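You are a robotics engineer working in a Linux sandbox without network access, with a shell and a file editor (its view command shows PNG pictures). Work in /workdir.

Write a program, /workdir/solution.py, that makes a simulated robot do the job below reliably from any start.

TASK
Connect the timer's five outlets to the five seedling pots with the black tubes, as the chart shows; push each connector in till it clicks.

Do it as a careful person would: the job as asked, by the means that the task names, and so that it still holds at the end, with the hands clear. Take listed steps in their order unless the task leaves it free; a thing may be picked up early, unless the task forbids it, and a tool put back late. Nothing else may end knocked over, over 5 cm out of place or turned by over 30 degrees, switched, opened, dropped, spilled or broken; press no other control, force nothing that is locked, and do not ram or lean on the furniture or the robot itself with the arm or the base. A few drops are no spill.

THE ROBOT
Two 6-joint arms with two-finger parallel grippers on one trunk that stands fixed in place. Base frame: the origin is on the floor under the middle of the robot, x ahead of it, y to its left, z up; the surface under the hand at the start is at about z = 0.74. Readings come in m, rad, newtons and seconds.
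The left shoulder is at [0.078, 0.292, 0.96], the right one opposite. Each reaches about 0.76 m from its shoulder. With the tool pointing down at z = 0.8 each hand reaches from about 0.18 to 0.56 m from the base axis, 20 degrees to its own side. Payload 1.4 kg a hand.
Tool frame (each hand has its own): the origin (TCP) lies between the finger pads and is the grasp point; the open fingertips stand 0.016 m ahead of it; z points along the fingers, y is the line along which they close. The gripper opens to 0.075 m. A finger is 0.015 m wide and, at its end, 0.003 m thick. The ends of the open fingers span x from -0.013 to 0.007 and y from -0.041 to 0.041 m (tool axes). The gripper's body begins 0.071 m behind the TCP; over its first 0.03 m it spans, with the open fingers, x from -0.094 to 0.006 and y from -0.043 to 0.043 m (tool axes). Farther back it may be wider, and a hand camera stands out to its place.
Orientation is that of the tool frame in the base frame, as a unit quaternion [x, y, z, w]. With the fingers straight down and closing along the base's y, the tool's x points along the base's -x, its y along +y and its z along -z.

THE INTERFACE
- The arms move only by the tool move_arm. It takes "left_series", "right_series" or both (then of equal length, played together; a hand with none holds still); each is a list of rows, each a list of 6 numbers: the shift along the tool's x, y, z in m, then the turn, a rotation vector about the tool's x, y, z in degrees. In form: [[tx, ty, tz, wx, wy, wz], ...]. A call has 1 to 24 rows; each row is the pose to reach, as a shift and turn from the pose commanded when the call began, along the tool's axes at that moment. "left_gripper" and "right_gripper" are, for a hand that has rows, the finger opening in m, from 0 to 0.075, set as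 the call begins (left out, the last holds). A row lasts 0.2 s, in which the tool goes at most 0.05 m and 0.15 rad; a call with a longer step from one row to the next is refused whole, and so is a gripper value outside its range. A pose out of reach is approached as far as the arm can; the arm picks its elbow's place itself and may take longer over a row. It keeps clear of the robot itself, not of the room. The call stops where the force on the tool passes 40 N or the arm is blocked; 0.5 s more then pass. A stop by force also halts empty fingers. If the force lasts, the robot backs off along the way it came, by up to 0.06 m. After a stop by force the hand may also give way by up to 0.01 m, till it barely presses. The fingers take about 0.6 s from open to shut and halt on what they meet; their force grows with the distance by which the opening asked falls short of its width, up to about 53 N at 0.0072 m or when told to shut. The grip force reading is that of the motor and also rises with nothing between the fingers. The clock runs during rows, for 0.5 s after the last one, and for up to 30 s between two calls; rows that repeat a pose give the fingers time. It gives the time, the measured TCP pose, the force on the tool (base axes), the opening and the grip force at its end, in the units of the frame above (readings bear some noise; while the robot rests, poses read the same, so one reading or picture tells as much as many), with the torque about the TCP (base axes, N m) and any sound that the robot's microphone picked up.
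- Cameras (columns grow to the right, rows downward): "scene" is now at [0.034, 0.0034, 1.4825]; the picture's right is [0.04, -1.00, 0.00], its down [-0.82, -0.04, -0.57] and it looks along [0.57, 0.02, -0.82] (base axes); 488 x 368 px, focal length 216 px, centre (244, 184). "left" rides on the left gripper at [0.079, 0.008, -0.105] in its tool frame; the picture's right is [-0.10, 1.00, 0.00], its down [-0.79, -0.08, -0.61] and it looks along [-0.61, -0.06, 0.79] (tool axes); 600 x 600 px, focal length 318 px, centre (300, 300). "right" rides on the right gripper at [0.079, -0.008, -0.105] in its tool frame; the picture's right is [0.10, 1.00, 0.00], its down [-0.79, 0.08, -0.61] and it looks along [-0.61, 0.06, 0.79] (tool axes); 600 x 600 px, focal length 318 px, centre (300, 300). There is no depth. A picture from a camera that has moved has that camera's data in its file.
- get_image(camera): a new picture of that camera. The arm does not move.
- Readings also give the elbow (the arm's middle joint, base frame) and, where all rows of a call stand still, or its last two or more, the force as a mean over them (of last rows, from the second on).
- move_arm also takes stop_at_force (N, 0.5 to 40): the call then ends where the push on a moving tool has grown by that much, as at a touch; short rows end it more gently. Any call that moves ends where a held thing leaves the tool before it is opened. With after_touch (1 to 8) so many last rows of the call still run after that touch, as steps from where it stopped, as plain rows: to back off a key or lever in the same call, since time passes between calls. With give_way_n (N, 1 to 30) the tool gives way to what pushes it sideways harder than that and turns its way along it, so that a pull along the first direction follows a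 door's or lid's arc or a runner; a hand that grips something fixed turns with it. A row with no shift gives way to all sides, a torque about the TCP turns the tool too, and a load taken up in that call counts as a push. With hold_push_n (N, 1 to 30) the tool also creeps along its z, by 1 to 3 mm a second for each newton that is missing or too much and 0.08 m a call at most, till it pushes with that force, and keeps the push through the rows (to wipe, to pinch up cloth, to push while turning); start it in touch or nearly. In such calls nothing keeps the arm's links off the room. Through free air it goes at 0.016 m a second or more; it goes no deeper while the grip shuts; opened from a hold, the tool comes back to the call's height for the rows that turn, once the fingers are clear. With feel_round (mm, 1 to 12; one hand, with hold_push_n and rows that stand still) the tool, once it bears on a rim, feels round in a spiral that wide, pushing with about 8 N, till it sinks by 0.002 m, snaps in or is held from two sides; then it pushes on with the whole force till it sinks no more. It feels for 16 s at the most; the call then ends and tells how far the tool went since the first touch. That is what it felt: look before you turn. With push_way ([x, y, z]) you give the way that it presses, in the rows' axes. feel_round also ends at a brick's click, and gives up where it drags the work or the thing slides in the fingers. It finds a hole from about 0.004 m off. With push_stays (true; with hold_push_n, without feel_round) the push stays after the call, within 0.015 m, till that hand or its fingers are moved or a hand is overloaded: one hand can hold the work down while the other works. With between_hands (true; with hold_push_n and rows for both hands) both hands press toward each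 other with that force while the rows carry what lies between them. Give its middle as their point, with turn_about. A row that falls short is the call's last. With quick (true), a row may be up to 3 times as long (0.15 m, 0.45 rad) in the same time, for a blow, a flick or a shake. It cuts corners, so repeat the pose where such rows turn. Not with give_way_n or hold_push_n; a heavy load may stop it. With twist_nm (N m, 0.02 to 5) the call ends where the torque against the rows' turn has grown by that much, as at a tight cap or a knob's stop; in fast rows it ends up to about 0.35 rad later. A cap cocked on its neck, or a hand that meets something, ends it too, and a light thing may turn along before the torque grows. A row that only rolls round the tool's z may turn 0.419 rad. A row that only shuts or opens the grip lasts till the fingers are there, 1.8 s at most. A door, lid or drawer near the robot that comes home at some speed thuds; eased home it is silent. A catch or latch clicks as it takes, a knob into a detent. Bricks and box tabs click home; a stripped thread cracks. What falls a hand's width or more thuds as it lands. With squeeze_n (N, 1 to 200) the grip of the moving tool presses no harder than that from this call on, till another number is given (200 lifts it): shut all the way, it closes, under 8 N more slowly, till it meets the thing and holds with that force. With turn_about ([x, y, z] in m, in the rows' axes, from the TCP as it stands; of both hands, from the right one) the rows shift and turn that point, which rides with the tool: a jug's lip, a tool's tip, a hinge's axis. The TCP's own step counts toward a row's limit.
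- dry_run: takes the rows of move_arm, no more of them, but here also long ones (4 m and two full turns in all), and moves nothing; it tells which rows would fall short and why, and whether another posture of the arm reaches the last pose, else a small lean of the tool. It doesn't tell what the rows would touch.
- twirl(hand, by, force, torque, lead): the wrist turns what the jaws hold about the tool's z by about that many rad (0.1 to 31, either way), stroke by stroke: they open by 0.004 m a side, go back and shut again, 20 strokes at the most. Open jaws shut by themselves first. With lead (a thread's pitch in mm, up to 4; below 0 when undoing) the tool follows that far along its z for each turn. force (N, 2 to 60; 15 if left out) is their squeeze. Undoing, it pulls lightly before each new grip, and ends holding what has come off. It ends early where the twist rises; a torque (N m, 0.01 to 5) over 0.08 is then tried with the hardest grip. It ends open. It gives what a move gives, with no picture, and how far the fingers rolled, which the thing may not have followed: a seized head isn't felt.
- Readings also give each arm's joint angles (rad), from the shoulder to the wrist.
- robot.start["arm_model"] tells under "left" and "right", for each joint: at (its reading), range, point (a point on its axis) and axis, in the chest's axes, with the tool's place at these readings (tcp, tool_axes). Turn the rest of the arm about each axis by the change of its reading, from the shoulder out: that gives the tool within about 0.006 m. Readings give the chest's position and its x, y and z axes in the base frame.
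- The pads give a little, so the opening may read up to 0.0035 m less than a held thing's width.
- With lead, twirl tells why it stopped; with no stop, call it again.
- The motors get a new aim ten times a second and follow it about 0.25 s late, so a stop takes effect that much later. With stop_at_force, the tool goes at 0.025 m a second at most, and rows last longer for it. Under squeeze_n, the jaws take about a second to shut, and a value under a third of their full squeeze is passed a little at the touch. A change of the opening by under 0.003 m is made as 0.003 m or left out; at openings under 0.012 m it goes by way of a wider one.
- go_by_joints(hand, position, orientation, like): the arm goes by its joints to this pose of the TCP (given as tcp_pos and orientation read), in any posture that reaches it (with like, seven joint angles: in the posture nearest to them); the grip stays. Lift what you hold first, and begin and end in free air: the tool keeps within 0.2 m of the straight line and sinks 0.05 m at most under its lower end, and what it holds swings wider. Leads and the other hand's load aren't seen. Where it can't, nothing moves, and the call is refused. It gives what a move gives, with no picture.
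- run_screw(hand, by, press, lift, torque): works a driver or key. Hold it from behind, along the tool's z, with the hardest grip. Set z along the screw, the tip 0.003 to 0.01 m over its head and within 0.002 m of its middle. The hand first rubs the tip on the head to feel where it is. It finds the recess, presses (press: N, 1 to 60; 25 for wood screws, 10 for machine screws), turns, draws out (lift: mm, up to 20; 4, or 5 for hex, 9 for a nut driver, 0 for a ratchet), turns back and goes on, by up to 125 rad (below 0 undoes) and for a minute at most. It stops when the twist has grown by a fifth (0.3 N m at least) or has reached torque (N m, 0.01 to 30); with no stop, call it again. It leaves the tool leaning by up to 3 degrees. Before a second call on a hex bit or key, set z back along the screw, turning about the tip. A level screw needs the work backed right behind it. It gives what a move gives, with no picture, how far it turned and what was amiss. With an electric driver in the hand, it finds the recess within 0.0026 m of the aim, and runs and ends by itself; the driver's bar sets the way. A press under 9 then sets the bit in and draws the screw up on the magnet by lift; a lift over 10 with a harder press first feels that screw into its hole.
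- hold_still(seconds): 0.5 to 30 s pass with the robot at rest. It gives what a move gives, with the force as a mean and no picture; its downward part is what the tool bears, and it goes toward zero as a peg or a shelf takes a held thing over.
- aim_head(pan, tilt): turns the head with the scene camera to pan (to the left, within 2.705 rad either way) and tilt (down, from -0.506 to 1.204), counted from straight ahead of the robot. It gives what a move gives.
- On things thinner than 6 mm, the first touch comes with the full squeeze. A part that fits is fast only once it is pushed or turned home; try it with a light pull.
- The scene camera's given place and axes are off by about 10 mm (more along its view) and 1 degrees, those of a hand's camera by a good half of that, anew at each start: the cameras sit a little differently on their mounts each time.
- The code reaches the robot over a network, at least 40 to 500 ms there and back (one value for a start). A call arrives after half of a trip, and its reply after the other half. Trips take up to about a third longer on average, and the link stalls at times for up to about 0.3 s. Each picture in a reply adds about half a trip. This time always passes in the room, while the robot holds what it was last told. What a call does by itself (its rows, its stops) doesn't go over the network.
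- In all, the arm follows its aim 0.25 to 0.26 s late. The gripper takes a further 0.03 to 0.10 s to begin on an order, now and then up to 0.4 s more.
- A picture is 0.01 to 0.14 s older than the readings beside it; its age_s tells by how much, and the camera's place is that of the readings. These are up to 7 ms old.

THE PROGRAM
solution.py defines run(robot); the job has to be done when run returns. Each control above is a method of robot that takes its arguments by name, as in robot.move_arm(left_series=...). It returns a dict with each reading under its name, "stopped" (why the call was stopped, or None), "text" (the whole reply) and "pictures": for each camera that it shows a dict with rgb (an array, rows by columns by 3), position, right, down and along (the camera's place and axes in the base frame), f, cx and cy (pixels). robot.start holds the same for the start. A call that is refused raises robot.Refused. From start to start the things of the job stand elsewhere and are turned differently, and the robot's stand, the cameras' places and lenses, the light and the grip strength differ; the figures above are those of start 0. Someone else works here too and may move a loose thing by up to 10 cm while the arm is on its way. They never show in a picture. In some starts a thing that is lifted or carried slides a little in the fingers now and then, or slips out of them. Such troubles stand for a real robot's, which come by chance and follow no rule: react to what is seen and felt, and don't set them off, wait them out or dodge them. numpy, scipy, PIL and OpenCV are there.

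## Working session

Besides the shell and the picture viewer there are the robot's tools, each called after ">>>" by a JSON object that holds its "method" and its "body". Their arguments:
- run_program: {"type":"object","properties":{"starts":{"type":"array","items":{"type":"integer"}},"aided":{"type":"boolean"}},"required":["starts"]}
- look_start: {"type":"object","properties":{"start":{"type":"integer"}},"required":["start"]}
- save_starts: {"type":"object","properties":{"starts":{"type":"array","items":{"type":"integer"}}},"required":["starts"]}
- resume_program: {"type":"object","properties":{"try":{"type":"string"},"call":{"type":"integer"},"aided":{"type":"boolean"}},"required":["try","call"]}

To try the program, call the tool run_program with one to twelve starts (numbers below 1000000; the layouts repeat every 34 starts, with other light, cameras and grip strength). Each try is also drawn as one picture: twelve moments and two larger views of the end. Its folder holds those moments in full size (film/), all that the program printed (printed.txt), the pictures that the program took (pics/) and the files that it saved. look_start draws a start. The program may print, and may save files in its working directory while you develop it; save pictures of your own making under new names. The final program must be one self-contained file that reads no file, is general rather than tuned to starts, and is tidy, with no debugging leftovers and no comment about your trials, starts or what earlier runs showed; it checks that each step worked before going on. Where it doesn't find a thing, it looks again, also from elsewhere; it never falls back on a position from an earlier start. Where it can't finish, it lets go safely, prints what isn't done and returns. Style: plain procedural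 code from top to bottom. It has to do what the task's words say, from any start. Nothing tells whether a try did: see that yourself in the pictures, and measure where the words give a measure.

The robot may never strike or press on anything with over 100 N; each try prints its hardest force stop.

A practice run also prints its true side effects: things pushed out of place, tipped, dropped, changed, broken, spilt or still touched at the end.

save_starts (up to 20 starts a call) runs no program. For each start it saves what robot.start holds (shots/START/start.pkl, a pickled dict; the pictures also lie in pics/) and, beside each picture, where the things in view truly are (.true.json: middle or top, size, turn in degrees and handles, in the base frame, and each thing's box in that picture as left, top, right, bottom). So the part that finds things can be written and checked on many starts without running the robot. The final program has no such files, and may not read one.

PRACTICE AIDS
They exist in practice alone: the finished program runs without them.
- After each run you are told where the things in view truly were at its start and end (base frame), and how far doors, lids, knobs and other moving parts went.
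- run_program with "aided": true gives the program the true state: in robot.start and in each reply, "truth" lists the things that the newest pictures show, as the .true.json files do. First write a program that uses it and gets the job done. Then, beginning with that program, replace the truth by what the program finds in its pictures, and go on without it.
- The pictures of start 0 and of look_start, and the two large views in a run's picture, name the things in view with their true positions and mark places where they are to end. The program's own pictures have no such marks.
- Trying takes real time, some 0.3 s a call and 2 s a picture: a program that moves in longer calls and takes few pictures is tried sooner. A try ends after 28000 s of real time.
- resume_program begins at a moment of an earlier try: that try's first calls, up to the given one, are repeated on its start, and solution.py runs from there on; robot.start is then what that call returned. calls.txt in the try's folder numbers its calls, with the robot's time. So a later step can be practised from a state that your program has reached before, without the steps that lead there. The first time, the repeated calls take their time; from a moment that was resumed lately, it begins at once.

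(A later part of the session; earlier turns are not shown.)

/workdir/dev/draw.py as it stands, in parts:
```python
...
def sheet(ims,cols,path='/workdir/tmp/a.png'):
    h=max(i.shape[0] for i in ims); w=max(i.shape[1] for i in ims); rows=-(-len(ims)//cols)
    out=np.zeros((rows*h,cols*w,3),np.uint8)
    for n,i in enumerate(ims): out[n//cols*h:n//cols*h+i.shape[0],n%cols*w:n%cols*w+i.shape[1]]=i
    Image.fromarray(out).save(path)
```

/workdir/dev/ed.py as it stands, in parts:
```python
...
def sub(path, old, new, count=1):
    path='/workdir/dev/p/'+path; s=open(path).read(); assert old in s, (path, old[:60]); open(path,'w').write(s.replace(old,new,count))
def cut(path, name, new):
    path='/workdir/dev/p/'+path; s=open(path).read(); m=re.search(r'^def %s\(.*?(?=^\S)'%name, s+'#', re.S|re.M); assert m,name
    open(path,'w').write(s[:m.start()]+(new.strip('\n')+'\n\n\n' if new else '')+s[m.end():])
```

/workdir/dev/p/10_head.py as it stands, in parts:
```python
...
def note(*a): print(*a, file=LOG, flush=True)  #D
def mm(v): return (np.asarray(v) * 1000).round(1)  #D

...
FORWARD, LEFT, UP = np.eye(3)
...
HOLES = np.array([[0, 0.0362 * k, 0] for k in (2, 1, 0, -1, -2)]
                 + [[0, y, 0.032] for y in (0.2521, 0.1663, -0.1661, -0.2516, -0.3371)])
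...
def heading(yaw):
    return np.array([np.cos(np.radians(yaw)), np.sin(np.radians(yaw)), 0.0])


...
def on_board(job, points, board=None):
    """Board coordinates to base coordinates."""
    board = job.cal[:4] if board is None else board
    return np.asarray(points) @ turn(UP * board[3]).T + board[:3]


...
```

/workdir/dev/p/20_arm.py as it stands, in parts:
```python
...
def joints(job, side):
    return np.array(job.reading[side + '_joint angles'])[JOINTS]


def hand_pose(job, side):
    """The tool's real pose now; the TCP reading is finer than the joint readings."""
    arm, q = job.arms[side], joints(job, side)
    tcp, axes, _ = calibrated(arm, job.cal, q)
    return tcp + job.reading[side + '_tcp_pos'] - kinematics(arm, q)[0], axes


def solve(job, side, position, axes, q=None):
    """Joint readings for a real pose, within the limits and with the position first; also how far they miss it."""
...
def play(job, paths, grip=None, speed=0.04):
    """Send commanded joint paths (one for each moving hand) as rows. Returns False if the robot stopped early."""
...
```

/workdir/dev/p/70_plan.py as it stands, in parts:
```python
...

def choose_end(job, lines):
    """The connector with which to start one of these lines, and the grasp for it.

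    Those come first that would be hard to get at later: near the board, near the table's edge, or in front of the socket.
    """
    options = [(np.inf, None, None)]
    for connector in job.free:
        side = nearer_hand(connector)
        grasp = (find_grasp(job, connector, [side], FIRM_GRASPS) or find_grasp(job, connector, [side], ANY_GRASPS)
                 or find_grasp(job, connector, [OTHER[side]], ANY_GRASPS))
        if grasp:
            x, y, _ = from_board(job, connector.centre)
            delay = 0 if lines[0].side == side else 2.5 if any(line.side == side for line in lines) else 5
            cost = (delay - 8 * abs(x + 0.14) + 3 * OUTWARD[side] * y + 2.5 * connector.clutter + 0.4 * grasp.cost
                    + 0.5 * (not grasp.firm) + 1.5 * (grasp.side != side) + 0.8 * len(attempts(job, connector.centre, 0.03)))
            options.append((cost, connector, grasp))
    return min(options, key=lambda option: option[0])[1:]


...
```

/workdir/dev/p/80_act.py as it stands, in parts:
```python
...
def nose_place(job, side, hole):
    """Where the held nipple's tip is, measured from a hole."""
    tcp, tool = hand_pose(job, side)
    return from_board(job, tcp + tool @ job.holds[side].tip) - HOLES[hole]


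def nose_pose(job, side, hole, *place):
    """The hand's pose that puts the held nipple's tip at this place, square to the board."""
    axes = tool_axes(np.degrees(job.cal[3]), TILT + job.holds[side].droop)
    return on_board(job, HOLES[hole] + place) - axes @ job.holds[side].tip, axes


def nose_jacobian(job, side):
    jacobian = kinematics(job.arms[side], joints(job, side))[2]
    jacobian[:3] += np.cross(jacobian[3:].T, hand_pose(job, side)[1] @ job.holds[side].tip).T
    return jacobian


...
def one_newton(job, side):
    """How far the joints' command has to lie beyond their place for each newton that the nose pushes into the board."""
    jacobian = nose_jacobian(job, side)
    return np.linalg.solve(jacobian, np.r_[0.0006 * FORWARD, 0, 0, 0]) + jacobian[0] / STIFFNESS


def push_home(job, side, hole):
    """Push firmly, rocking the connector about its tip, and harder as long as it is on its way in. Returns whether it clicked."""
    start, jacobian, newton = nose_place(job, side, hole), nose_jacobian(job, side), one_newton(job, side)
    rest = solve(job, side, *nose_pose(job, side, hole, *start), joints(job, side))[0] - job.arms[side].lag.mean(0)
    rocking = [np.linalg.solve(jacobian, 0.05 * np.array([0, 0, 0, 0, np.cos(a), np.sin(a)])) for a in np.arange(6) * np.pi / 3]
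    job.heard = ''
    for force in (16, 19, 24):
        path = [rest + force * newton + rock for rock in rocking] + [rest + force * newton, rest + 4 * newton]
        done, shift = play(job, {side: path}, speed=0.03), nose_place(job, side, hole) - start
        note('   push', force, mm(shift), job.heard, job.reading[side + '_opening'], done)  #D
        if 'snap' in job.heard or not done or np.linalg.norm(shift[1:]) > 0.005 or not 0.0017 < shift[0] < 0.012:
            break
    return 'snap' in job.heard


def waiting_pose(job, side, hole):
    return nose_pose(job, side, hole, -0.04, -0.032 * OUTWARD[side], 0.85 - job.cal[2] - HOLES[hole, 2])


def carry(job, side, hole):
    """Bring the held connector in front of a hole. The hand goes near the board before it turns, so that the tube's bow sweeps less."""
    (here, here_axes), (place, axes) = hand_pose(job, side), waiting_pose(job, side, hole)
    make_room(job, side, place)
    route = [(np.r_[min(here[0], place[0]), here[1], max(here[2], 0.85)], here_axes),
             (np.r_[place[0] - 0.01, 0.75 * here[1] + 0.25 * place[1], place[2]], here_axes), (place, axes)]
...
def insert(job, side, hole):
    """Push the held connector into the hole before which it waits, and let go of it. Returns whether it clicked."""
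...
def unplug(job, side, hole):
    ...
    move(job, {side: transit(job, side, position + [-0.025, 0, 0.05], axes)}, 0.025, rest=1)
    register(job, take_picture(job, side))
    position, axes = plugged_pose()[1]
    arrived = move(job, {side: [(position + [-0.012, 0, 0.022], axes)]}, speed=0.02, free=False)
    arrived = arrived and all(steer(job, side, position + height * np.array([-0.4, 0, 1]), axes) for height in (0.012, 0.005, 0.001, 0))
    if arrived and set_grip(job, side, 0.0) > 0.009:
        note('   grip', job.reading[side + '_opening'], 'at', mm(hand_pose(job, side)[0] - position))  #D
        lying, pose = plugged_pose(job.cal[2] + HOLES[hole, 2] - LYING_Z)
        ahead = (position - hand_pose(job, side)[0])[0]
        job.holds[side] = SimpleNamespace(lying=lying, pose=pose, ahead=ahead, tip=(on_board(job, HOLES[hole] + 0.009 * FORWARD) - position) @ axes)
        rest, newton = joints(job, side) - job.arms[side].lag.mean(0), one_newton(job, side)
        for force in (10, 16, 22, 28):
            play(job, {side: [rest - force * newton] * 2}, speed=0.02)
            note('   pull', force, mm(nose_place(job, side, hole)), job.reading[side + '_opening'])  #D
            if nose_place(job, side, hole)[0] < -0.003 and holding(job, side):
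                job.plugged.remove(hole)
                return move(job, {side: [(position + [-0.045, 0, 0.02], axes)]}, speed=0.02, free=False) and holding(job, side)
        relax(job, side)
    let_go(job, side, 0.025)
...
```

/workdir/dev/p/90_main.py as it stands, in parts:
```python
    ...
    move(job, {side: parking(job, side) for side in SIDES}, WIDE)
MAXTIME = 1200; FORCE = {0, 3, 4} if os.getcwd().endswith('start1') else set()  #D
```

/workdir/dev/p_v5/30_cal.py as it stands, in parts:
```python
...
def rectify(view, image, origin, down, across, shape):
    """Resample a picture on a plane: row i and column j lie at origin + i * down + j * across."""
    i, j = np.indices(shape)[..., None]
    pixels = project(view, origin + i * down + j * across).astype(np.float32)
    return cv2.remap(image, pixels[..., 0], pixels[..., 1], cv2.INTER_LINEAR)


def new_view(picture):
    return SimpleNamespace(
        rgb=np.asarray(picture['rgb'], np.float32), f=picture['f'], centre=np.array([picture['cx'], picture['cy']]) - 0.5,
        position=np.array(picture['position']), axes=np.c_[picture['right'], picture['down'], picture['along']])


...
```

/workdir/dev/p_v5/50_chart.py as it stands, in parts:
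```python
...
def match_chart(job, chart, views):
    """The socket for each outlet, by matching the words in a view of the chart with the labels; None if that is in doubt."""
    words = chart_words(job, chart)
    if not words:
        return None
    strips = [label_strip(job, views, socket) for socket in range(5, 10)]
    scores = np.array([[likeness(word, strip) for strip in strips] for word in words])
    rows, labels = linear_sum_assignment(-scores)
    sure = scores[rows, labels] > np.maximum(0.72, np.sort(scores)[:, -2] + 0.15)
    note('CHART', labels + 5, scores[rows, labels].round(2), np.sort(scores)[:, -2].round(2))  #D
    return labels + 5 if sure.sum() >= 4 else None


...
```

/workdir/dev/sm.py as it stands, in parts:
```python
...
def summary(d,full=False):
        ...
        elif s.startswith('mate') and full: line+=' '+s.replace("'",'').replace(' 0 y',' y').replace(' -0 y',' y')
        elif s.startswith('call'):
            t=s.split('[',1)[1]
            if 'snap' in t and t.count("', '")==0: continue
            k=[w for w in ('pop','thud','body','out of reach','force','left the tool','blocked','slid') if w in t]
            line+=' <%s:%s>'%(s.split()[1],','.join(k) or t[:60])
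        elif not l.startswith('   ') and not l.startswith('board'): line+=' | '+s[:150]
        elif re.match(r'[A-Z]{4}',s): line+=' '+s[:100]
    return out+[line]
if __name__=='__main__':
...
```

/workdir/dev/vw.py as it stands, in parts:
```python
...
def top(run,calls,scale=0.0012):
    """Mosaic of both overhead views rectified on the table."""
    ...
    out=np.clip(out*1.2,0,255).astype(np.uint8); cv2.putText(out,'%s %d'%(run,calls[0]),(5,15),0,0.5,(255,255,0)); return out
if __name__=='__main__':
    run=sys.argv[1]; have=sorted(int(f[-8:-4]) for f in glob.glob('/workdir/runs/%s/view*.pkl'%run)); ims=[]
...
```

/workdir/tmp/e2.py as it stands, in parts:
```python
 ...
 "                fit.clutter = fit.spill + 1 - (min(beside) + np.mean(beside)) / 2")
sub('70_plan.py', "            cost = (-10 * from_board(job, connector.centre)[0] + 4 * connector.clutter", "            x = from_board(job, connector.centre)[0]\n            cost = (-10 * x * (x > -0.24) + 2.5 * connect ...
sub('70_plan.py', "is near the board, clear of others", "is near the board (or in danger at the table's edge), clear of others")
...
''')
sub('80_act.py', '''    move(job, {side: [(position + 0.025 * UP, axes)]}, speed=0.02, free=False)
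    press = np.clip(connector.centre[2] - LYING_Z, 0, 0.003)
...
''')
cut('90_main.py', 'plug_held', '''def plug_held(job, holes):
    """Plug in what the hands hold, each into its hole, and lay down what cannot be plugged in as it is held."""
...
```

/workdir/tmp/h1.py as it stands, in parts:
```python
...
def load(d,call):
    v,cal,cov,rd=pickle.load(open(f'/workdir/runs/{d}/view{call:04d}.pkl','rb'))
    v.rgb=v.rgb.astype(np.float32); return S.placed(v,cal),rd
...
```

```bash
cd /workdir; python3 - <<'E'
import sys; sys.path.insert(0,'/workdir/dev')
from ed import *
cut('80_act.py','push_home','''
def push_home(job, side, hole):
    """Push firmly, rocking the connector about its tip, and harder as long as it is on its way in. Returns whether it clicked."""
    start, jacobian, newton = nose_place(job, side, hole), nose_jacobian(job, side), one_newton(job, side)
    rest = solve(job, side, *nose_pose(job, side, hole, *start), joints(job, side))[0] - job.arms[side].lag.mean(0)
    rocking = [np.linalg.solve(jacobian, 0.05 * np.array([0, 0, 0, 0, np.cos(a), np.sin(a)])) for a in np.arange(6) * np.pi / 3]

    def push(force):
        path = [rest + force * newton + rock for rock in rocking] + [rest + force * newton, rest + 4 * newton]
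        done = play(job, {side: path}, speed=0.03)
        note('   push', force, mm(nose_place(job, side, hole) - start), job.heard, job.reading[side + '_opening'], done)  #D
        return done, nose_place(job, side, hole) - start

    job.heard = ''
    for force in (16, 19, 24):
        done, shift = push(force)
        if 'snap' in job.heard:
            if not done or shift[0] < 0.0065:
                push(16)  # it has clicked, but may stand a little short of home
            return True
        if not done or np.linalg.norm(shift[1:]) > 0.005 or not 0.0017 < shift[0] < 0.012:
            break
    return False
''')
sub('80_act.py','''        ahead = (position - hand_pose(job, side)[0])[0]
        job.holds[side] = SimpleNamespace(lying=lying, pose=pose, ahead=ahead, tip=(on_board(job, HOLES[hole] + 0.009 * FORWARD) - position) @ axes)
''','''        ahead, tip = (position - hand_pose(job, side)[0])[0], (on_board(job, HOLES[hole] + 0.009 * FORWARD) - position) @ axes
        job.holds[side] = SimpleNamespace(lying=lying, pose=pose, ahead=ahead, tip=tip, droop=0.0)
''')
sub('50_chart.py',"return labels + 5 if","return (labels + 5).tolist() if")
sub('70_plan.py','''def choose_end(job, lines):
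    """The connector with which to start one of these lines, and the grasp for it.

    Those come first that would be hard to get at later: near the board, near the table's edge, or in front of the socket.
    """''','''def lacks_mate(job, connector):
    """Whether no other connector is seen a tube's length behind this one."""
    spans = [connector.centre - other.centre for other in job.free]
    return not any(0.44 < np.linalg.norm(span) < 0.525 and span @ heading(connector.yaw) > 0.35 for span in spans)


def choose_end(job, lines):
    """The connector with which to start one of these lines, and the grasp for it.

    Those come first that would be hard to get at later: near the board, near the table's edge, or in front of the socket.
    Before them all comes one whose tube may hang over the edge, and would slide off once the others are moved.
    """''')
sub('70_plan.py','''            options.append((cost, connector, grasp))''','''            options.append((cost - 6 * (len(job.free) < 2 * len(lines) and lacks_mate(job, connector)), connector, grasp))''')
sub('90_main.py',"FORCE = {0, 3, 4}","FORCE = {0, 1, 4}")
E
python3 dev/build.py; python3 tmp/lint.py; grep -h SURVEY runs/024_start19/log.txt | head -1 | cut -c1-400
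```

```text
1333 lines
unused local run None
unused top set()
longest 143
SURVEY 9 t 44.3 plugged set() ['(-213 -228 -0 y-91 c0.05)', '(-141 315 -0 y84 c0.03)', '(-172 -365 -0 y-95 c0.08)', '(-119 260 -0 y62 c0.08)', '(-126 139 -0 y87 c0.09)', '(-96 120 -0 y93 c0.10)', '(-69 205 -0 y103 c0.11)', '(-55 -299 -0 y-88 c0.68)', '(-26 -382 -0 y-82 c0.10)']
```

>>> {"method": "run_program", "body": {"starts": [1,19,7,33,22,27], "aided": true}}

```text
start 1: the program ran to its end; ended at 962 s after 499 calls; force stops 0; side effects: none; picture: runs/025_start1/film.png
truly, at the start (base frame, m): drip tube middle [0.31, -0.089, 0.747]; tube connector middle [0.316, 0.164, 0.746], turned -4.0 degrees; tube connector middle [0.339, -0.34, 0.746], turned -171.0 degrees; drip tube middle [0.329, 0.01, 0.744]; tube connector middle [0.276, 0.258, 0.746], turned 8.0 degrees; tube connector middle [0.395, -0.236, 0.746], turned -165.0 degrees; drip tube middle [0.34, -0.03, 0.744]; tube connector middle [0.35, 0.224, 0.746], turned -1.0 degrees; tube connector middle [0.313, -0.281, 0.747], turned 169.0 degrees; drip tube middle [0.474, -0.091, 0.743]; tube connector middle [0.47, 0.163, 0.746], turned 1.0 degrees; tube connector middle [0.479, -0.345, 0.746], turned -179.0 degrees; drip tube middle [0.439, -0.001, 0.743]; tube connector middle [0.467, 0.251, 0.746], turned -6.0 degrees; tube connector middle [0.412, -0.254, 0.746], turned 173.0 degrees
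truly, at the end (base frame, m): drip tube middle [0.373, -0.094, 0.767]; tube connector middle [0.492, -0.21, 0.808], turned -90.0 degrees; tube connector middle [0.49, 0.039, 0.776], turned -89.0 degrees; drip tube middle [0.377, -0.028, 0.763]; tube connector middle [0.49, 0.112, 0.775], turned -92.0 degrees; tube connector middle [0.492, -0.125, 0.808], turned -88.0 degrees; drip tube middle [0.367, 0.194, 0.77]; tube connector middle [0.49, 0.076, 0.776], turned -91.0 degrees; tube connector middle [0.492, 0.29, 0.808], turned -90.0 degrees; drip tube middle [0.374, -0.174, 0.77]; tube connector middle [0.492, -0.295, 0.808], turned -90.0 degrees; tube connector middle [0.49, -0.033, 0.776], turned -88.0 degrees; drip tube middle [0.368, 0.108, 0.765]; tube connector middle [0.49, 0.004, 0.776], turned -89.0 degrees; tube connector middle [0.492, 0.205, 0.808], turned -91.0 degrees; brown sampler box right lid wing middle [0.349, 0.661, 0.742], turned to 0.0 degrees (shut 90.0, open 0.0)
truly, parts that move: brown sampler box lid flap turns from 90 (shut) to 0 (open) degrees: 0 at the start, 0 to 0 on the way, -0 at the end; brown sampler box right lid wing turns from 90 (shut) to 0 (open) degrees: 0 at the start, 0 to 0 on the way, 0 at the end; brown sampler box lid turns from 90 (shut) to 0 (open) degrees: 0 at the start, 0 to 0 on the way, 0 at the end; brown sampler box right back ear turns from 90 (shut) to 0 (open) degrees: 0 at the start, 0 to 0 on the way, 0 at the end; brown sampler box left lid wing turns from 90 (shut) to 0 (open) degrees: 0 at the start, 0 to 0 on the way, 0 at the end; brown sampler box back wall turns from 90 (shut) to 0 (open) degrees: -0 at the start, -0 to -0 on the way, -0 at the end
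All five outlets are connected as the chart shows.
plugged 10 time 957.2

start 19: the program ran to its end; ended at 668 s after 360 calls; force stops 0; side effects: drip tube1 a on the floor; drip tube1 b on the floor; picture: runs/025_start19/film.png
truly, at the start (base frame, m): drip tube middle [0.261, 0.013, 0.746]; tube connector middle [0.337, 0.25, 0.746], turned -28.0 degrees; tube connector middle [0.241, -0.238, 0.746], turned 179.0 degrees; drip tube middle [0.238, 0.084, 0.724]; tube connector middle [0.314, 0.305, 0.746], turned -5.0 degrees; tube connector middle [0.146, -0.043, 0.589], turned 138.0 degrees; drip tube middle [0.307, -0.123, 0.743]; tube connector middle [0.329, 0.131, 0.746], turned -3.0 degrees; tube connector middle [0.282, -0.375, 0.746], turned 175.0 degrees; drip tube middle [0.387, -0.141, 0.745]; tube connector middle [0.359, 0.111, 0.746], turned 4.0 degrees; tube connector middle [0.427, -0.392, 0.746], turned -171.0 degrees; drip tube middle [0.4, -0.056, 0.746]; tube connector middle [0.385, 0.197, 0.746], turned 14.0 degrees; tube connector middle [0.398, -0.309, 0.746], turned -177.0 degrees
truly, at the end (base frame, m): drip tube middle [0.358, 0.073, 0.764]; tube connector middle [0.44, -0.046, 0.776], turned -90.0 degrees; tube connector middle [0.442, 0.155, 0.808], turned -91.0 degrees; drip tube middle [0.321, -0.148, 0.77]; tube connector middle [0.442, -0.26, 0.808], turned -90.0 degrees; tube connector middle [0.44, -0.011, 0.776], turned -88.0 degrees; drip tube middle [0.357, 0.16, 0.771]; tube connector middle [0.44, 0.026, 0.775], turned -92.0 degrees; tube connector middle [0.442, 0.24, 0.808], turned -90.0 degrees; drip tube middle [0.322, -0.072, 0.765]; tube connector middle [0.44, 0.062,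 0.776], turned -90.0 degrees; tube connector middle [0.442, -0.176, 0.807], turned -89.0 degrees; brown sampler box lid flap middle [0.395, 0.513, 0.741], turned to 0.0 degrees (shut 90.0, open 0.0); brown sampler box right lid wing middle [0.299, 0.611, 0.741], turned to 0.0 degrees (shut 90.0, open 0.0); brown sampler box lid middle [0.395, 0.614, 0.741], turned to 0.0 degrees (shut 90.0, open 0.0); brown sampler box right back ear middle [0.289, 0.721, 0.741], turned to 0.0 degrees (shut 90.0, open 0.0)
truly, parts that move: brown sampler box lid flap turns from 90 (shut) to 0 (open) degrees: 0 at the start, 0 to 0 on the way, 0 at the end; brown sampler box right lid wing turns from 90 (shut) to 0 (open) degrees: 0 at the start, 0 to 0 on the way, 0 at the end; brown sampler box lid turns from 90 (shut) to 0 (open) degrees: 0 at the start, 0 to 0 on the way, 0 at the end; brown sampler box right back ear turns from 90 (shut) to 0 (open) degrees: 0 at the start, 0 to 0 on the way, 0 at the end; brown sampler box left lid wing turns from 90 (shut) to 0 (open) degrees: 0 at the start, 0 to 0 on the way, 0 at the end; brown sampler box back wall turns from 90 (shut) to 0 (open) degrees: -0 at the start, -0 to -0 on the way, -0 at the end; brown sampler box left back ear turns from 90 (shut) to 0 (open) degrees: 0 at the start, 0 to 0 on the way, 0 at the end
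Not connected: outlet 5 - no further connector could be found and grasped
plugged 8 time 663.5

start 7: the program ran to its end; ended at 972 s after 535 calls; force stops 0; side effects: drip tube1 a on the floor; drip tube1 b on the floor; picture: runs/025_start7/film.png
truly, at the start (base frame, m): drip tube middle [0.321, -0.15, 0.745]; tube connector middle [0.226, 0.082, 0.733], turned 29.0 degrees; tube connector middle [0.381, -0.396, 0.746], turned -168.0 degrees; drip tube middle [0.304, -0.056, 0.743]; tube connector middle [0.283, 0.197, 0.746], turned 8.0 degrees; tube connector middle [0.332, -0.308, 0.746], turned -172.0 degrees; drip tube middle [0.399, -0.113, 0.745]; tube connector middle [0.382, 0.139, 0.746], turned 1.0 degrees; tube connector middle [0.424, -0.366, 0.746], turned -174.0 degrees; drip tube middle [0.401, 0.021, 0.743]; tube connector middle [0.397, 0.272, 0.746], turned 5.0 degrees; tube connector middle [0.445, -0.223, 0.746], turned -156.0 degrees; drip tube middle [0.453, -0.125, 0.743]; tube connector middle [0.441, 0.129, 0.746], turned 2.0 degrees; tube connector middle [0.463, -0.379, 0.746], turned -178.0 degrees; brown sampler box lid flap middle [0.445, 0.513, 0.741], turned to 0.0 degrees (shut 90.0, open 0.0)
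truly, at the end (base frame, m): drip tube middle [0.178, -0.335, 0.003]; drip tube middle [0.367, 0.139, 0.767]; tube connector middle [0.49, 0.026, 0.775], turned -91.0 degrees; tube connector middle [0.492, 0.24, 0.808], turned -90.0 degrees; drip tube middle [0.373, -0.073, 0.765]; tube connector middle [0.492, -0.176, 0.807], turned -89.0 degrees; drip tube middle [0.373, -0.149, 0.769]; tube connector middle [0.49, -0.011, 0.776], turned -89.0 degrees; tube connector middle [0.492, -0.26, 0.808], turned -90.0 degrees; drip tube middle [0.37, 0.066, 0.761]; tube connector middle [0.49, -0.046, 0.775], turned -90.0 degrees; tube connector middle [0.491, 0.155, 0.807], turned -90.0 degrees; brown sampler box right lid wing middle [0.349, 0.611, 0.741], turned to 0.0 degrees (shut 90.0, open 0.0); brown sampler box lid flap middle [0.445, 0.513, 0.741], turned to 0.0 degrees (shut 90.0, open 0.0); brown sampler box lid middle [0.445, 0.614, 0.741], turned to 0.0 degrees (shut 90.0, open 0.0); brown sampler box right back ear middle [0.339, 0.721, 0.741], turned to 0.0 degrees (shut 90.0, open 0.0)
truly, parts that move: brown sampler box lid flap turns from 90 (shut) to 0 (open) degrees: 0 at the start, 0 to 0 on the way, 0 at the end; brown sampler box right lid wing turns from 90 (shut) to 0 (open) degrees: 0 at the start, 0 to 0 on the way, 0 at the end; brown sampler box lid turns from 90 (shut) to 0 (open) degrees: 0 at the start, 0 to 0 on the way, 0 at the end; brown sampler box right back ear turns from 90 (shut) to 0 (open) degrees: 0 at the start, 0 to 0 on the way, 0 at the end; brown sampler box left lid wing turns from 90 (shut) to 0 (open) degrees: 0 at the start, 0 to 0 on the way, 0 at the end; brown sampler box back wall turns from 90 (shut) to 0 (open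) degrees: -0 at the start, -0 to -0 on the way, -0 at the end
Not connected: outlet 5 - no further connector could be found and grasped
plugged 8 time 968.5

start 33: the program ran to its end; ended at 1131 s after 590 calls; force stops 0; side effects: none; picture: runs/025_start33/film.png
truly, at the start (base frame, m): drip tube middle [0.344, 0.042, 0.743]; tube connector middle [0.344, 0.296, 0.746], turned 0.0 degrees; tube connector middle [0.345, -0.212, 0.746], turned -180.0 degrees; drip tube middle [0.509, 0.196, 0.776]; tube connector middle [0.499, 0.423, 0.746], turned -18.0 degrees; tube connector middle [0.657, 0.029, 0.81], turned -52.0 degrees; drip tube middle [0.444, 0.011, 0.743]; tube connector middle [0.434, 0.265, 0.746], turned 3.0 degrees; tube connector middle [0.454, -0.242, 0.746], turned -176.0 degrees; drip tube middle [0.423, 0.103, 0.744]; tube connector middle [0.4, 0.356, 0.746], turned 6.0 degrees; tube connector middle [0.428, -0.15, 0.747], turned 173.0 degrees; drip tube middle [0.495, 0.074, 0.743]; tube connector middle [0.498, 0.328, 0.746], turned -3.0 degrees; tube connector middle [0.498, -0.18, 0.746], turned -179.0 degrees
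truly, at the end (base frame, m): drip tube middle [0.423, 0.081, 0.763]; tube connector middle [0.54, 0.212, 0.776], turned -90.0 degrees; tube connector middle [0.542, -0.025, 0.808], turned -89.0 degrees; drip tube middle [0.417, 0.292, 0.771]; tube connector middle [0.541, 0.176, 0.776], turned -92.0 degrees; tube connector middle [0.542, 0.39, 0.808], turned -90.0 degrees; drip tube middle [0.424, -0.072, 0.771]; tube connector middle [0.54, 0.067, 0.776], turned -88.0 degrees; tube connector middle [0.542, -0.195, 0.808], turned -90.0 degrees; drip tube middle [0.418, 0.217, 0.766]; tube connector middle [0.54, 0.104, 0.776], turned -90.0 degrees; tube connector middle [0.542, 0.305, 0.808], turned -90.0 degrees; drip tube middle [0.422, 0.006, 0.765]; tube connector middle [0.54, 0.14, 0.775], turned -90.0 degrees; tube connector middle [0.542, -0.11, 0.807], turned -90.0 degrees; brown sampler box lid flap middle [0.495, 0.664, 0.741], turned to -0.0 degrees (shut 90.0, open 0.0)
truly, parts that move: brown sampler box lid flap turns from 90 (shut) to 0 (open) degrees: 0 at the start, 0 to 0 on the way, -0 at the end; brown sampler box right lid wing turns from 90 (shut) to 0 (open) degrees: 0 at the start, 0 to 0 on the way, 0 at the end; brown sampler box lid turns from 90 (shut) to 0 (open) degrees: 0 at the start, 0 to 0 on the way, 0 at the end
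All five outlets are connected as the chart shows.
plugged 10 time 1126.2

start 22: the program ran to its end; ended at 796 s after 412 calls; force stops 0; side effects: none; picture: runs/025_start22/film.png
truly, at the start (base frame, m): drip tube middle [0.287, -0.185, 0.743]; tube connector middle [0.271, 0.069, 0.746], turned 4.0 degrees; tube connector middle [0.303, -0.438, 0.746], turned -176.0 degrees; drip tube middle [0.397, 0.042, 0.745]; tube connector middle [0.464, 0.287, 0.746], turned -15.0 degrees; tube connector middle [0.339, -0.205, 0.746], turned 169.0 degrees; drip tube middle [0.379, -0.138, 0.743]; tube connector middle [0.357, 0.115, 0.746], turned 10.0 degrees; tube connector middle [0.376, -0.391, 0.746], turned 179.0 degrees; drip tube middle [0.421, -0.055, 0.743]; tube connector middle [0.39, 0.196, 0.746], turned 6.0 degrees; tube connector middle [0.418, -0.307, 0.746], turned 173.0 degrees; drip tube middle [0.443, -0.166, 0.743]; tube connector middle [0.436, 0.088, 0.746], turned 4.0 degrees; tube connector middle [0.449, -0.42, 0.746], turned -179.0 degrees; brown sampler box lid flap middle [0.445, 0.463, 0.741], turned to 0.0 degrees (shut 90.0, open 0.0)
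truly, at the end (base frame, m): drip tube middle [0.377, -0.186, 0.766]; tube connector middle [0.49, -0.06, 0.776], turned -90.0 degrees; drip tube middle [0.367, 0.094, 0.769]; tube connector middle [0.49, -0.024, 0.775], turned -89.0 degrees; tube connector middle [0.492, 0.19, 0.808], turned -90.0 degrees; drip tube middle [0.374, -0.273, 0.767]; tube connector middle [0.492, -0.395, 0.808], turned -90.0 degrees; tube connector middle [0.49, -0.133, 0.776], turned -88.0 degrees; drip tube middle [0.39, -0.14, 0.77]; tube connector middle [0.492, -0.226, 0.809], turned -89.0 degrees; tube connector middle [0.49, 0.011, 0.776], turned -88.0 degrees; drip tube middle [0.369, 0.016, 0.764]; tube connector middle [0.49, -0.097, 0.775], turned -90.0 degrees; tube connector middle [0.492, 0.105, 0.808], turned -91.0 degrees; brown sampler box right lid wing middle [0.349, 0.561, 0.741], turned to 0.0 degrees (shut 90.0, open 0.0); brown sampler box lid flap middle [0.445, 0.463, 0.741], turned to 0.0 degrees (shut 90.0, open 0.0)
truly, parts that move: brown sampler box lid flap turns from 90 (shut) to 0 (open) degrees: 0 at the start, 0 to 0 on the way, 0 at the end; brown sampler box right lid wing turns from 90 (shut) to 0 (open) degrees: 0 at the start, 0 to 0 on the way, 0 at the end; brown sampler box lid turns from 90 (shut) to 0 (open) degrees: 0 at the start, 0 to 0 on the way, -0 at the end; brown sampler box right back ear turns from 90 (shut) to 0 (open) degrees: 0 at the start, 0 to 0 on the way, 0 at the end; brown sampler box back wall turns from 90 (shut) to 0 (open) degrees: -0 at the start, -0 to -0 on the way, -0 at the end; brown sampler box left lid wing turns from 90 (shut) to 0 (open) degrees: 0 at the start, 0 to 0 on the way, 0 at the end; brown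 sampler box right side turns from 90 (shut) to 0 (open) degrees: 0 at the start, 0 to 0 on the way, 0 at the end; brown sampler box left back ear turns from 90 (shut) to 0 (open) degrees: 0 at the start, 0 to 0 on the way, 0 at the end
All five outlets are connected as the chart shows.
plugged 10 time 791.9

start 27: the program ran to its end; ended at 924 s after 483 calls; force stops 0; side effects: none; picture: runs/025_start27/film.png
truly, at the start (base frame, m): drip tube middle [0.361, 0.139, 0.743]; tube connector middle [0.386, 0.391, 0.746], turned -7.0 degrees; tube connector middle [0.341, -0.115, 0.746], turned 175.0 degrees; drip tube middle [0.429, -0.062, 0.744]; tube connector middle [0.369, 0.185, 0.746], turned 17.0 degrees; tube connector middle [0.474, -0.312, 0.746], turned -171.0 degrees; drip tube middle [0.43, 0.099, 0.743]; tube connector middle [0.42, 0.352, 0.746], turned 2.0 degrees; tube connector middle [0.42, -0.154, 0.746], turned 178.0 degrees; drip tube middle [0.51, 0.104, 0.744]; tube connector middle [0.534, 0.357, 0.746], turned -3.0 degrees; tube connector middle [0.493, -0.149, 0.746], turned 180.0 degrees; drip tube middle [0.507, -0.026, 0.743]; tube connector middle [0.496, 0.228, 0.746], turned 1.0 degrees; tube connector middle [0.515, -0.28, 0.746], turned -177.0 degrees
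truly, at the end (base frame, m): drip tube middle [0.424, -0.047, 0.764]; tube connector middle [0.54, 0.09, 0.775], turned -90.0 degrees; tube connector middle [0.542, -0.161, 0.807], turned -89.0 degrees; drip tube middle [0.419, 0.172, 0.765]; tube connector middle [0.54, 0.054, 0.776], turned -91.0 degrees; tube connector middle [0.542, 0.255, 0.808], turned -90.0 degrees; drip tube middle [0.419, 0.241, 0.77]; tube connector middle [0.542, 0.34, 0.808], turned -90.0 degrees; tube connector middle [0.541, 0.126, 0.776], turned -91.0 degrees; drip tube middle [0.424, -0.123, 0.769]; tube connector middle [0.542, -0.245, 0.808], turned -90.0 degrees; tube connector middle [0.54, 0.017, 0.776], turned -89.0 degrees; drip tube middle [0.457, 0.004, 0.759]; tube connector middle [0.54, 0.161, 0.775], turned -89.0 degrees; tube connector middle [0.542, -0.075, 0.808], turned -90.0 degrees; brown sampler box lid flap middle [0.495, 0.613, 0.741], turned to -0.0 degrees (shut 90.0, open 0.0)
truly, parts that move: brown sampler box lid flap turns from 90 (shut) to 0 (open) degrees: 0 at the start, 0 to 0 on the way, -0 at the end; brown sampler box right lid wing turns from 90 (shut) to 0 (open) degrees: 0 at the start, 0 to 0 on the way, 0 at the end; brown sampler box lid turns from 90 (shut) to 0 (open) degrees: 0 at the start, 0 to 0 on the way, -0 at the end
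All five outlets are connected as the chart shows.
plugged 10 time 919.6
```

```bash
cd /workdir; sed -i 's/    return out+\[line\]/    return [re.sub(r" -?1 y", " y", x).replace(" y75 c0.00","").replace(" y-75 c0.00","") for x in out+[line]]/' dev/sm.py; python3 dev/sm.py 025_start19 025_start7 025_start33 | cut -c1-200
```

```text
== 025_start19
LINES [(3, 6, 'left'), (1, 5, 'left'), (0, 7, 'right'), (2, 8, 'right'), (4, 9, 'right')] [ 0.45 -0.0108 0.7752 -0.0054]
t44 f9 p0! #28 L(-141 315 y84 c0.08) h g12.6 land3 (-110 344) 383.8 <39:thud> IN3 s...P!
t102 f7 p1! #58 L(-85 279 y37 c0.05) h g12.6 T502 IN6 s...P!
t153 f6 p2! #86 L(-95 120 y93 c0.15)[-30 36 0] h g12.2 land1 (-140 416) 456.2 IN1 s...P!
t210 f5 p3! #115 L(-140 413 y69 c0.06) h g12.6 T500 IN5 s....P!
t262 f4 p4! #144 R(-61 -298 y-89 c0.08) h g12.6 land0 (-125 -308) -347.6 IN0 s.. s.. lay(-109 182 y88)
t342 f4 p4! #188 R(-114 -322 y-79 c0.07) h g12.6 land0 (-155 -308) -327.6 IN0 s..P!
t400 f3 p5! #219 R(-144 -294 y-69 c0.24) h g12.6 T500 IN7 s............ s............ s......P!
t543 f2 p6! #288 R(-171 -360 y-83 c0.04) h g12.6 land2 (-125 -380) -380.0 IN2 s..P!
t599 f1 p7! #319 R(-95 -328 y-43 c0.03) h g12.6 T497 IN8 s...P!
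t649 f0 p8!
t653 f0 p8!
t657 f0 p8!
t660 f0 p8!
t663 f0 p8!
== 025_start7
LINES [(3, 6, 'left'), (1, 5, 'left'), (0, 7, 'right'), (2, 8, 'right'), (4, 9, 'right')] [ 0.4863 -0.0114 0.775 -0.0086]
t42 f10 p0 #28 L(-64 137 y92 c0.05)[-15 36 0] h g12.5 land3 (-125 344) 383.8 IN3 s.. s....P!
t120 f9 p1 #72 L(-120 339 y63 c0.06) h g12.5 T503 IN6 s.........P!
t185 f8 p2 #106 L(-221 207 y96 c0.02)[-30 36 0] h g12.5 land1 (-140 416) 456.2 <117:thud> IN1 s..P!P!
t240 f5 p3! #135 L(-80 340 y41 c0.06) h g12.5 T498 IN5 s....P!
t291 f4 p4! #164 R(-60 -212 y-66 c0.08) h g12.5 land0 (-125 -308) -347.6 IN0 s............ s...... s....P s.... lay(-78 179 y84)
t445 f4 p4! #241 R(-81 -357 y-84 c0.12) h g12.5 land0 (-155 -308) -347.6 IN0 s............ s.. s....PPP s.. lay(-68 113 y78)
t589 f4 p4! #313 L(-56 109 y69 c0.15) h g12.5 UNFIT(0.7 0.4 7.4 0.63) lay(-114 290 y94)
t615 f4 p4! #329 R(-150 -212 y-93 c0.08)[15 36 0] h g12.5 UNFIT(0.0 -2.2 1.4 0.64) lay(-91 -247 y-84)
t638 f4 p4! #345 R(-82 -247 y-69 c0.09) h g12.5 land0 (-155 -308) -347.6 IN0 s..P!
t694 f3 p5! #376 R(-143 -315 y-72 c0.41) h g12.5 UNFIT(-0.4 4.0 -5.0 0.69) lay(-88 -305 y-84)
t717 f3 p5! #392 R(-85 -307 y-75 c0.12) h g12.5 T501 IN7 s.......... s....P!
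t805 f2 p6! #440 R(-124 -284 y-64 c0.06) h g12.5 land2 (-125 -380) -380.0 IN2 s..P!
t857 f1 p7! #469 R(-161 -315 y-48 c0.03) h g12.5 T499 IN8 s............ s.....P!
t955 f0 p8!
t958 f0 p8!
t962 f0 p8!
t965 f0 p8!
t968 f0 p8!
== 025_start33
LINES [(0, 7, 'left'), (2, 8, 'left'), (4, 9, 'left'), (3, 6, 'left'), (1, 5, 'left')] [0.5466 0.1434 0.7751 0.008 ]
t43 f9 p0! #28 L(-56 282 y73 c0.07) h g12.5 land0 (-155 -308) -347.6 <39:blocked> lay(-112 221 y86) ASTRAY
t82 f9 p0! #48 L(-77 246 y42 c0.10) h g12.3 land0 (-155 -308) -347.6 IN0 s.. s.. s.. s.. lay(-99 180 y84)
t190 f10 p0 #106 L(-211 155 y91 c0.03) h g12.5 land0 (-155 -308) -347.6 IN0 s.....P!
t264 f9 p1 #139 R(-133 -316 y-65 c0.19) h g0.0
t284 f9 p1 #152 R(-162 -325 y-99 c0.59)[30 36 0] h g22.5 lay(-200 -301 y-100)
t312 f9 p1 #167 R(-205 -305 y-77 c0.06)[15 36 0] h g0.0
t332 f9 p1 #180 R(-196 -310 y-78 c0.11)[0 36 -10] h g12.0 T526 lay(-129 -379 y-94)
t361 f9 p1 | UNPLUG left 0 call 198 g12.5 <207:pop> pull10 land0 (-125 -308) -267.6 IN0 s....P!
t429 f9 p1 #230 R(-119 -224 y-45 c0.36) h g12.5 T500 IN7 s........P!
t491 f8 p2 #263 L(-56 185 y92 c0.06) h g12.5 land2 (-155 -380) -380.0 IN2 s............ s.....P!
t611 f7 p3 #319 R(-142 -380 y-60 c0.54) h g6.7
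t631 f7 p3 #332 R(-109 -374 y-59 c0.39) h g12.5 T527 lay(-109 -491 y-92)
t661 f7 p3 #350 R(-139 -378 y-64 c0.06)[-15 36 0] h g12.5 T496 IN8 s.....P!
t715 f6 p4 #380 L(-128 122 y89 c0.06) h g12.5 UNFIT(0.7 -0.2 -4.4 0.7) lay(-91 138 y86)
t739 f6 p4 #396 L(-92 138 y87 c0.04) h g12.5 land4 (-155 -452) -392.4 IN4 s........P!
t821 f5 p5 #434 R(-141 -374 y-33 c0.37)[15 36 0] h g12.5 T498 IN9 s....P!
t872 f4 p6 #463 L(-154 219 y96 c0.06) h g12.5 land3 (-125 344) 383.8 IN3 s....P!
t945 f3 p7 #494 L(-99 283 y42 c0.04) h g12.5 T498 IN6 s..P!
t991 f2 p8 #521 L(-189 11 y97 c0.40)[-30 36 0] h g10.7 land1 (-140 416) 456.2 IN1 s.....P!
t1054 f1 p9 #552 L(-131 422 y71 c0.05) h g12.5 T497 IN5 s............P!
t1126 f0 p10
```

```bash
cd /workdir; python3 - <<'E'
import sys; sys.path.insert(0,'/workdir/dev')
import vw
from draw import *
sheet([vw.top('025_start19',[26,27],0.0014),vw.top('025_start19',[56,57],0.0014),vw.top('025_start7',[26,27],0.0014),vw.top('025_start7',[104,105],0.0014),vw.top('025_start33',[26,27],0.0014),vw.top('025_start33',[46,47],0.0014)],2)
E
```

```text
Traceback (most recent call last):
  File "<stdin>", line 4, in <module>
  File "/workdir/dev/vw.py", line 8, in top
    v,cal,cov,rd=pickle.load(open('/workdir/runs/%s/view%04d.pkl'%(run,c),'rb')); v.rgb=v.rgb.astype(np.float32); v=S.placed(v,cal)
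                             ~~~~^^^^^^^^^^^^^^^^^^^^^^^^^^^^^^^^^^^^^^^^^^^^^^
FileNotFoundError: [Errno 2] No such file or directory: '/workdir/runs/025_start19/view0026.pkl'
```

View /workdir/tmp/a.png

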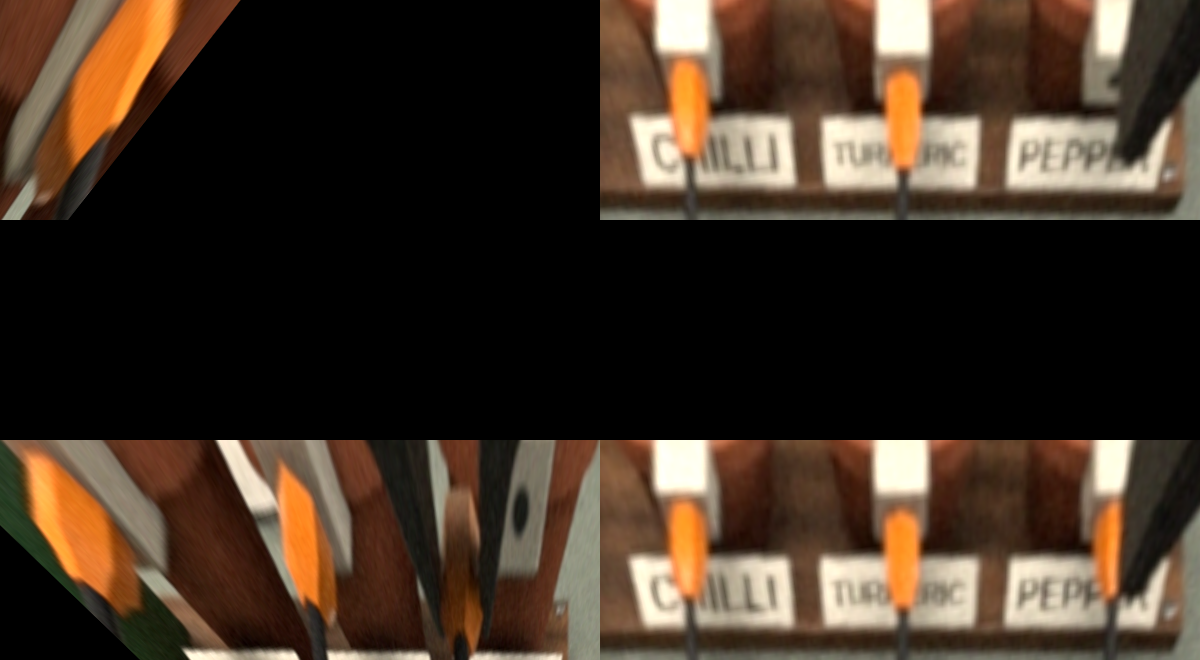

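```bash
cd /workdir; python3 - <<'E'
s=open('/workdir/dev/vw.py').read()
s=s[:s.index("if __name__")]+'''def item(run,a):
    have=sorted(int(f[-8:-4]) for f in glob.glob('/workdir/runs/%s/view*.pkl'%run))
    if a[0]=='s':   # survey just before this call
        c=max(c for c in have if c<=int(a[1:]) and c-1 in have); return top(run,[c-1,c],0.0016)
    c=max(c for c in have if c<=int(a)); v=pickle.load(open('/workdir/runs/%s/view%04d.pkl'%(run,c),'rb'))[0]
    im=np.ascontiguousarray(v.rgb[::-1,::-1][150:]); cv2.putText(im,str(c),(5,15),0,0.5,(255,255,0)); return im
if __name__=='__main__':
    ims=[]
    for a in sys.argv[1:]:
        if '_' in a: run=a
        else: ims.append(item(run,a))
    sheet(ims,2)
'''
open('/workdir/dev/vw.py','w').write(s)
E
python3 dev/vw.py 025_start19 s28 s58 025_start7 s28 s106 025_start33 s28 s48 s139 s152
```

```text
(no output)
```

View /workdir/tmp/a.png

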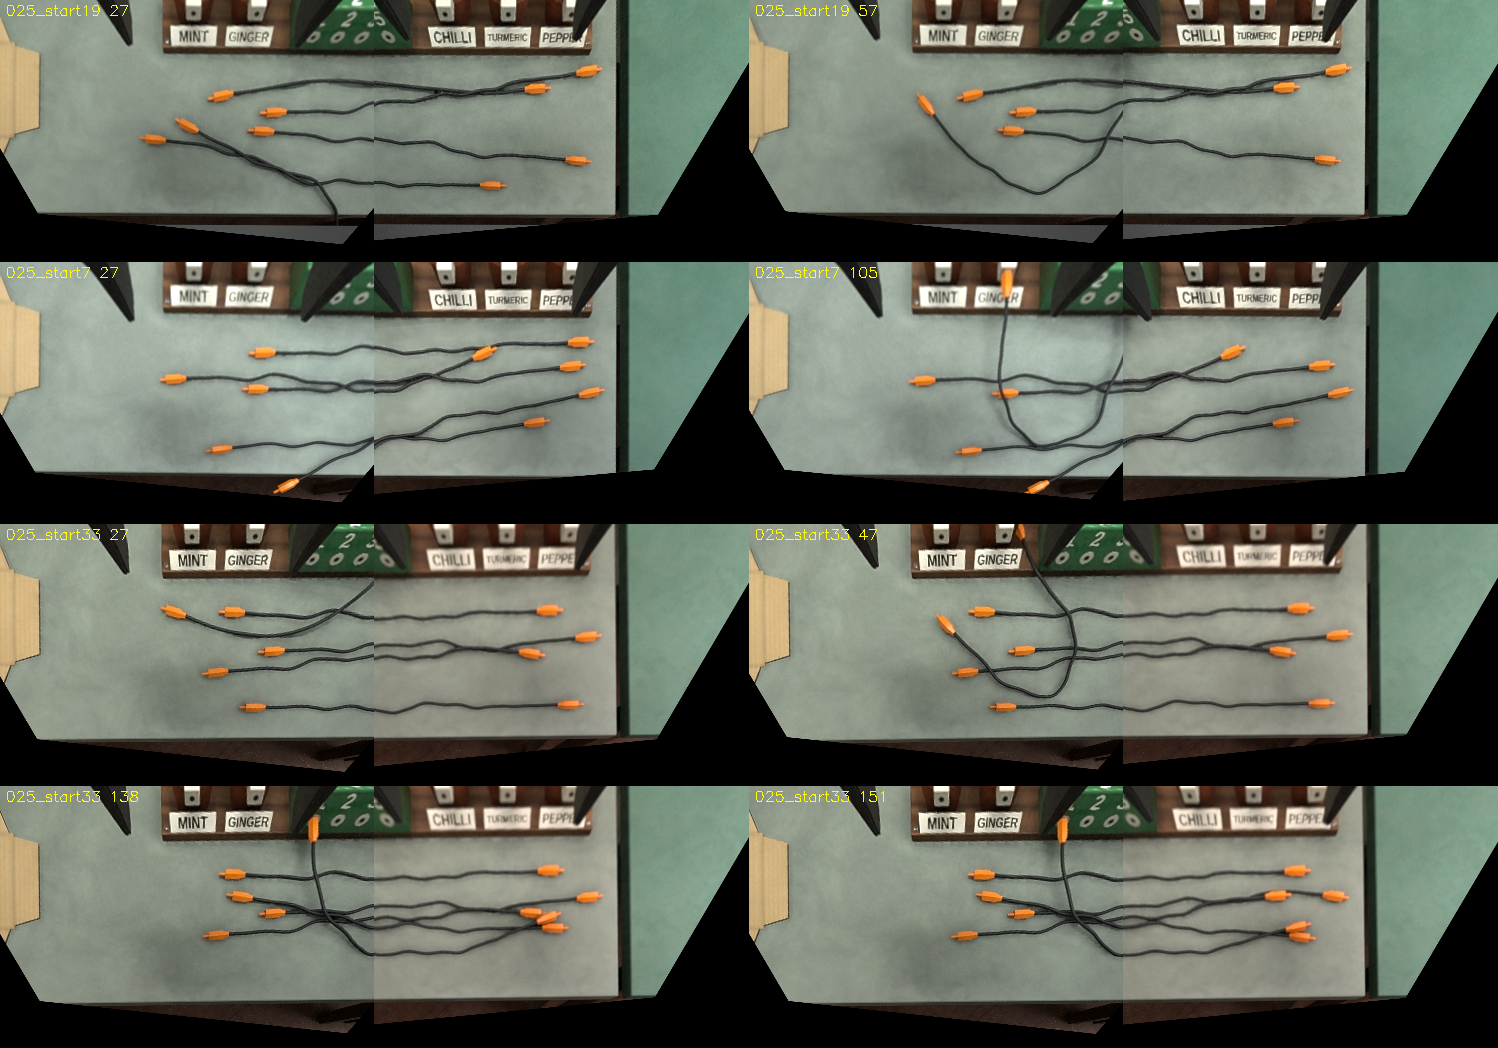

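```bash
cd /workdir; ls runs/025_start19/film; python3 - <<'E'
import sys,glob; sys.path.insert(0,'/workdir/dev')
from draw import *
ims=[]
for n in (19,33,22,0):
    st=pickle.load(open('/workdir/shots/%d/start.pkl'%n,'rb')); v=S.new_view(st['pictures']['scene'])
    im=np.clip(S.rectify(v,v.rgb,np.array([1.0,1.1,0.74]),-0.003*S.FORWARD,-0.003*S.LEFT,(300,733)),0,255).astype(np.uint8)
    for y in (0.8,0.55,-0.55,-0.8): cv2.line(im,(int((1.1-y)/0.003),0),(int((1.1-y)/0.003),300),(255,255,0))
    cv2.line(im,(0,int(0.7/0.003)),(733,int(0.7/0.003)),(0,255,255)); ims.append(im)
sheet(ims,2)
E
```

```text
00_0s.png
01_23s.png
02_66s.png
03_92s.png
04_117s.png
05_168s.png
06_207s.png
07_287s.png
08_354s.png
09_443s.png
10_610s.png
11_668s.png
```

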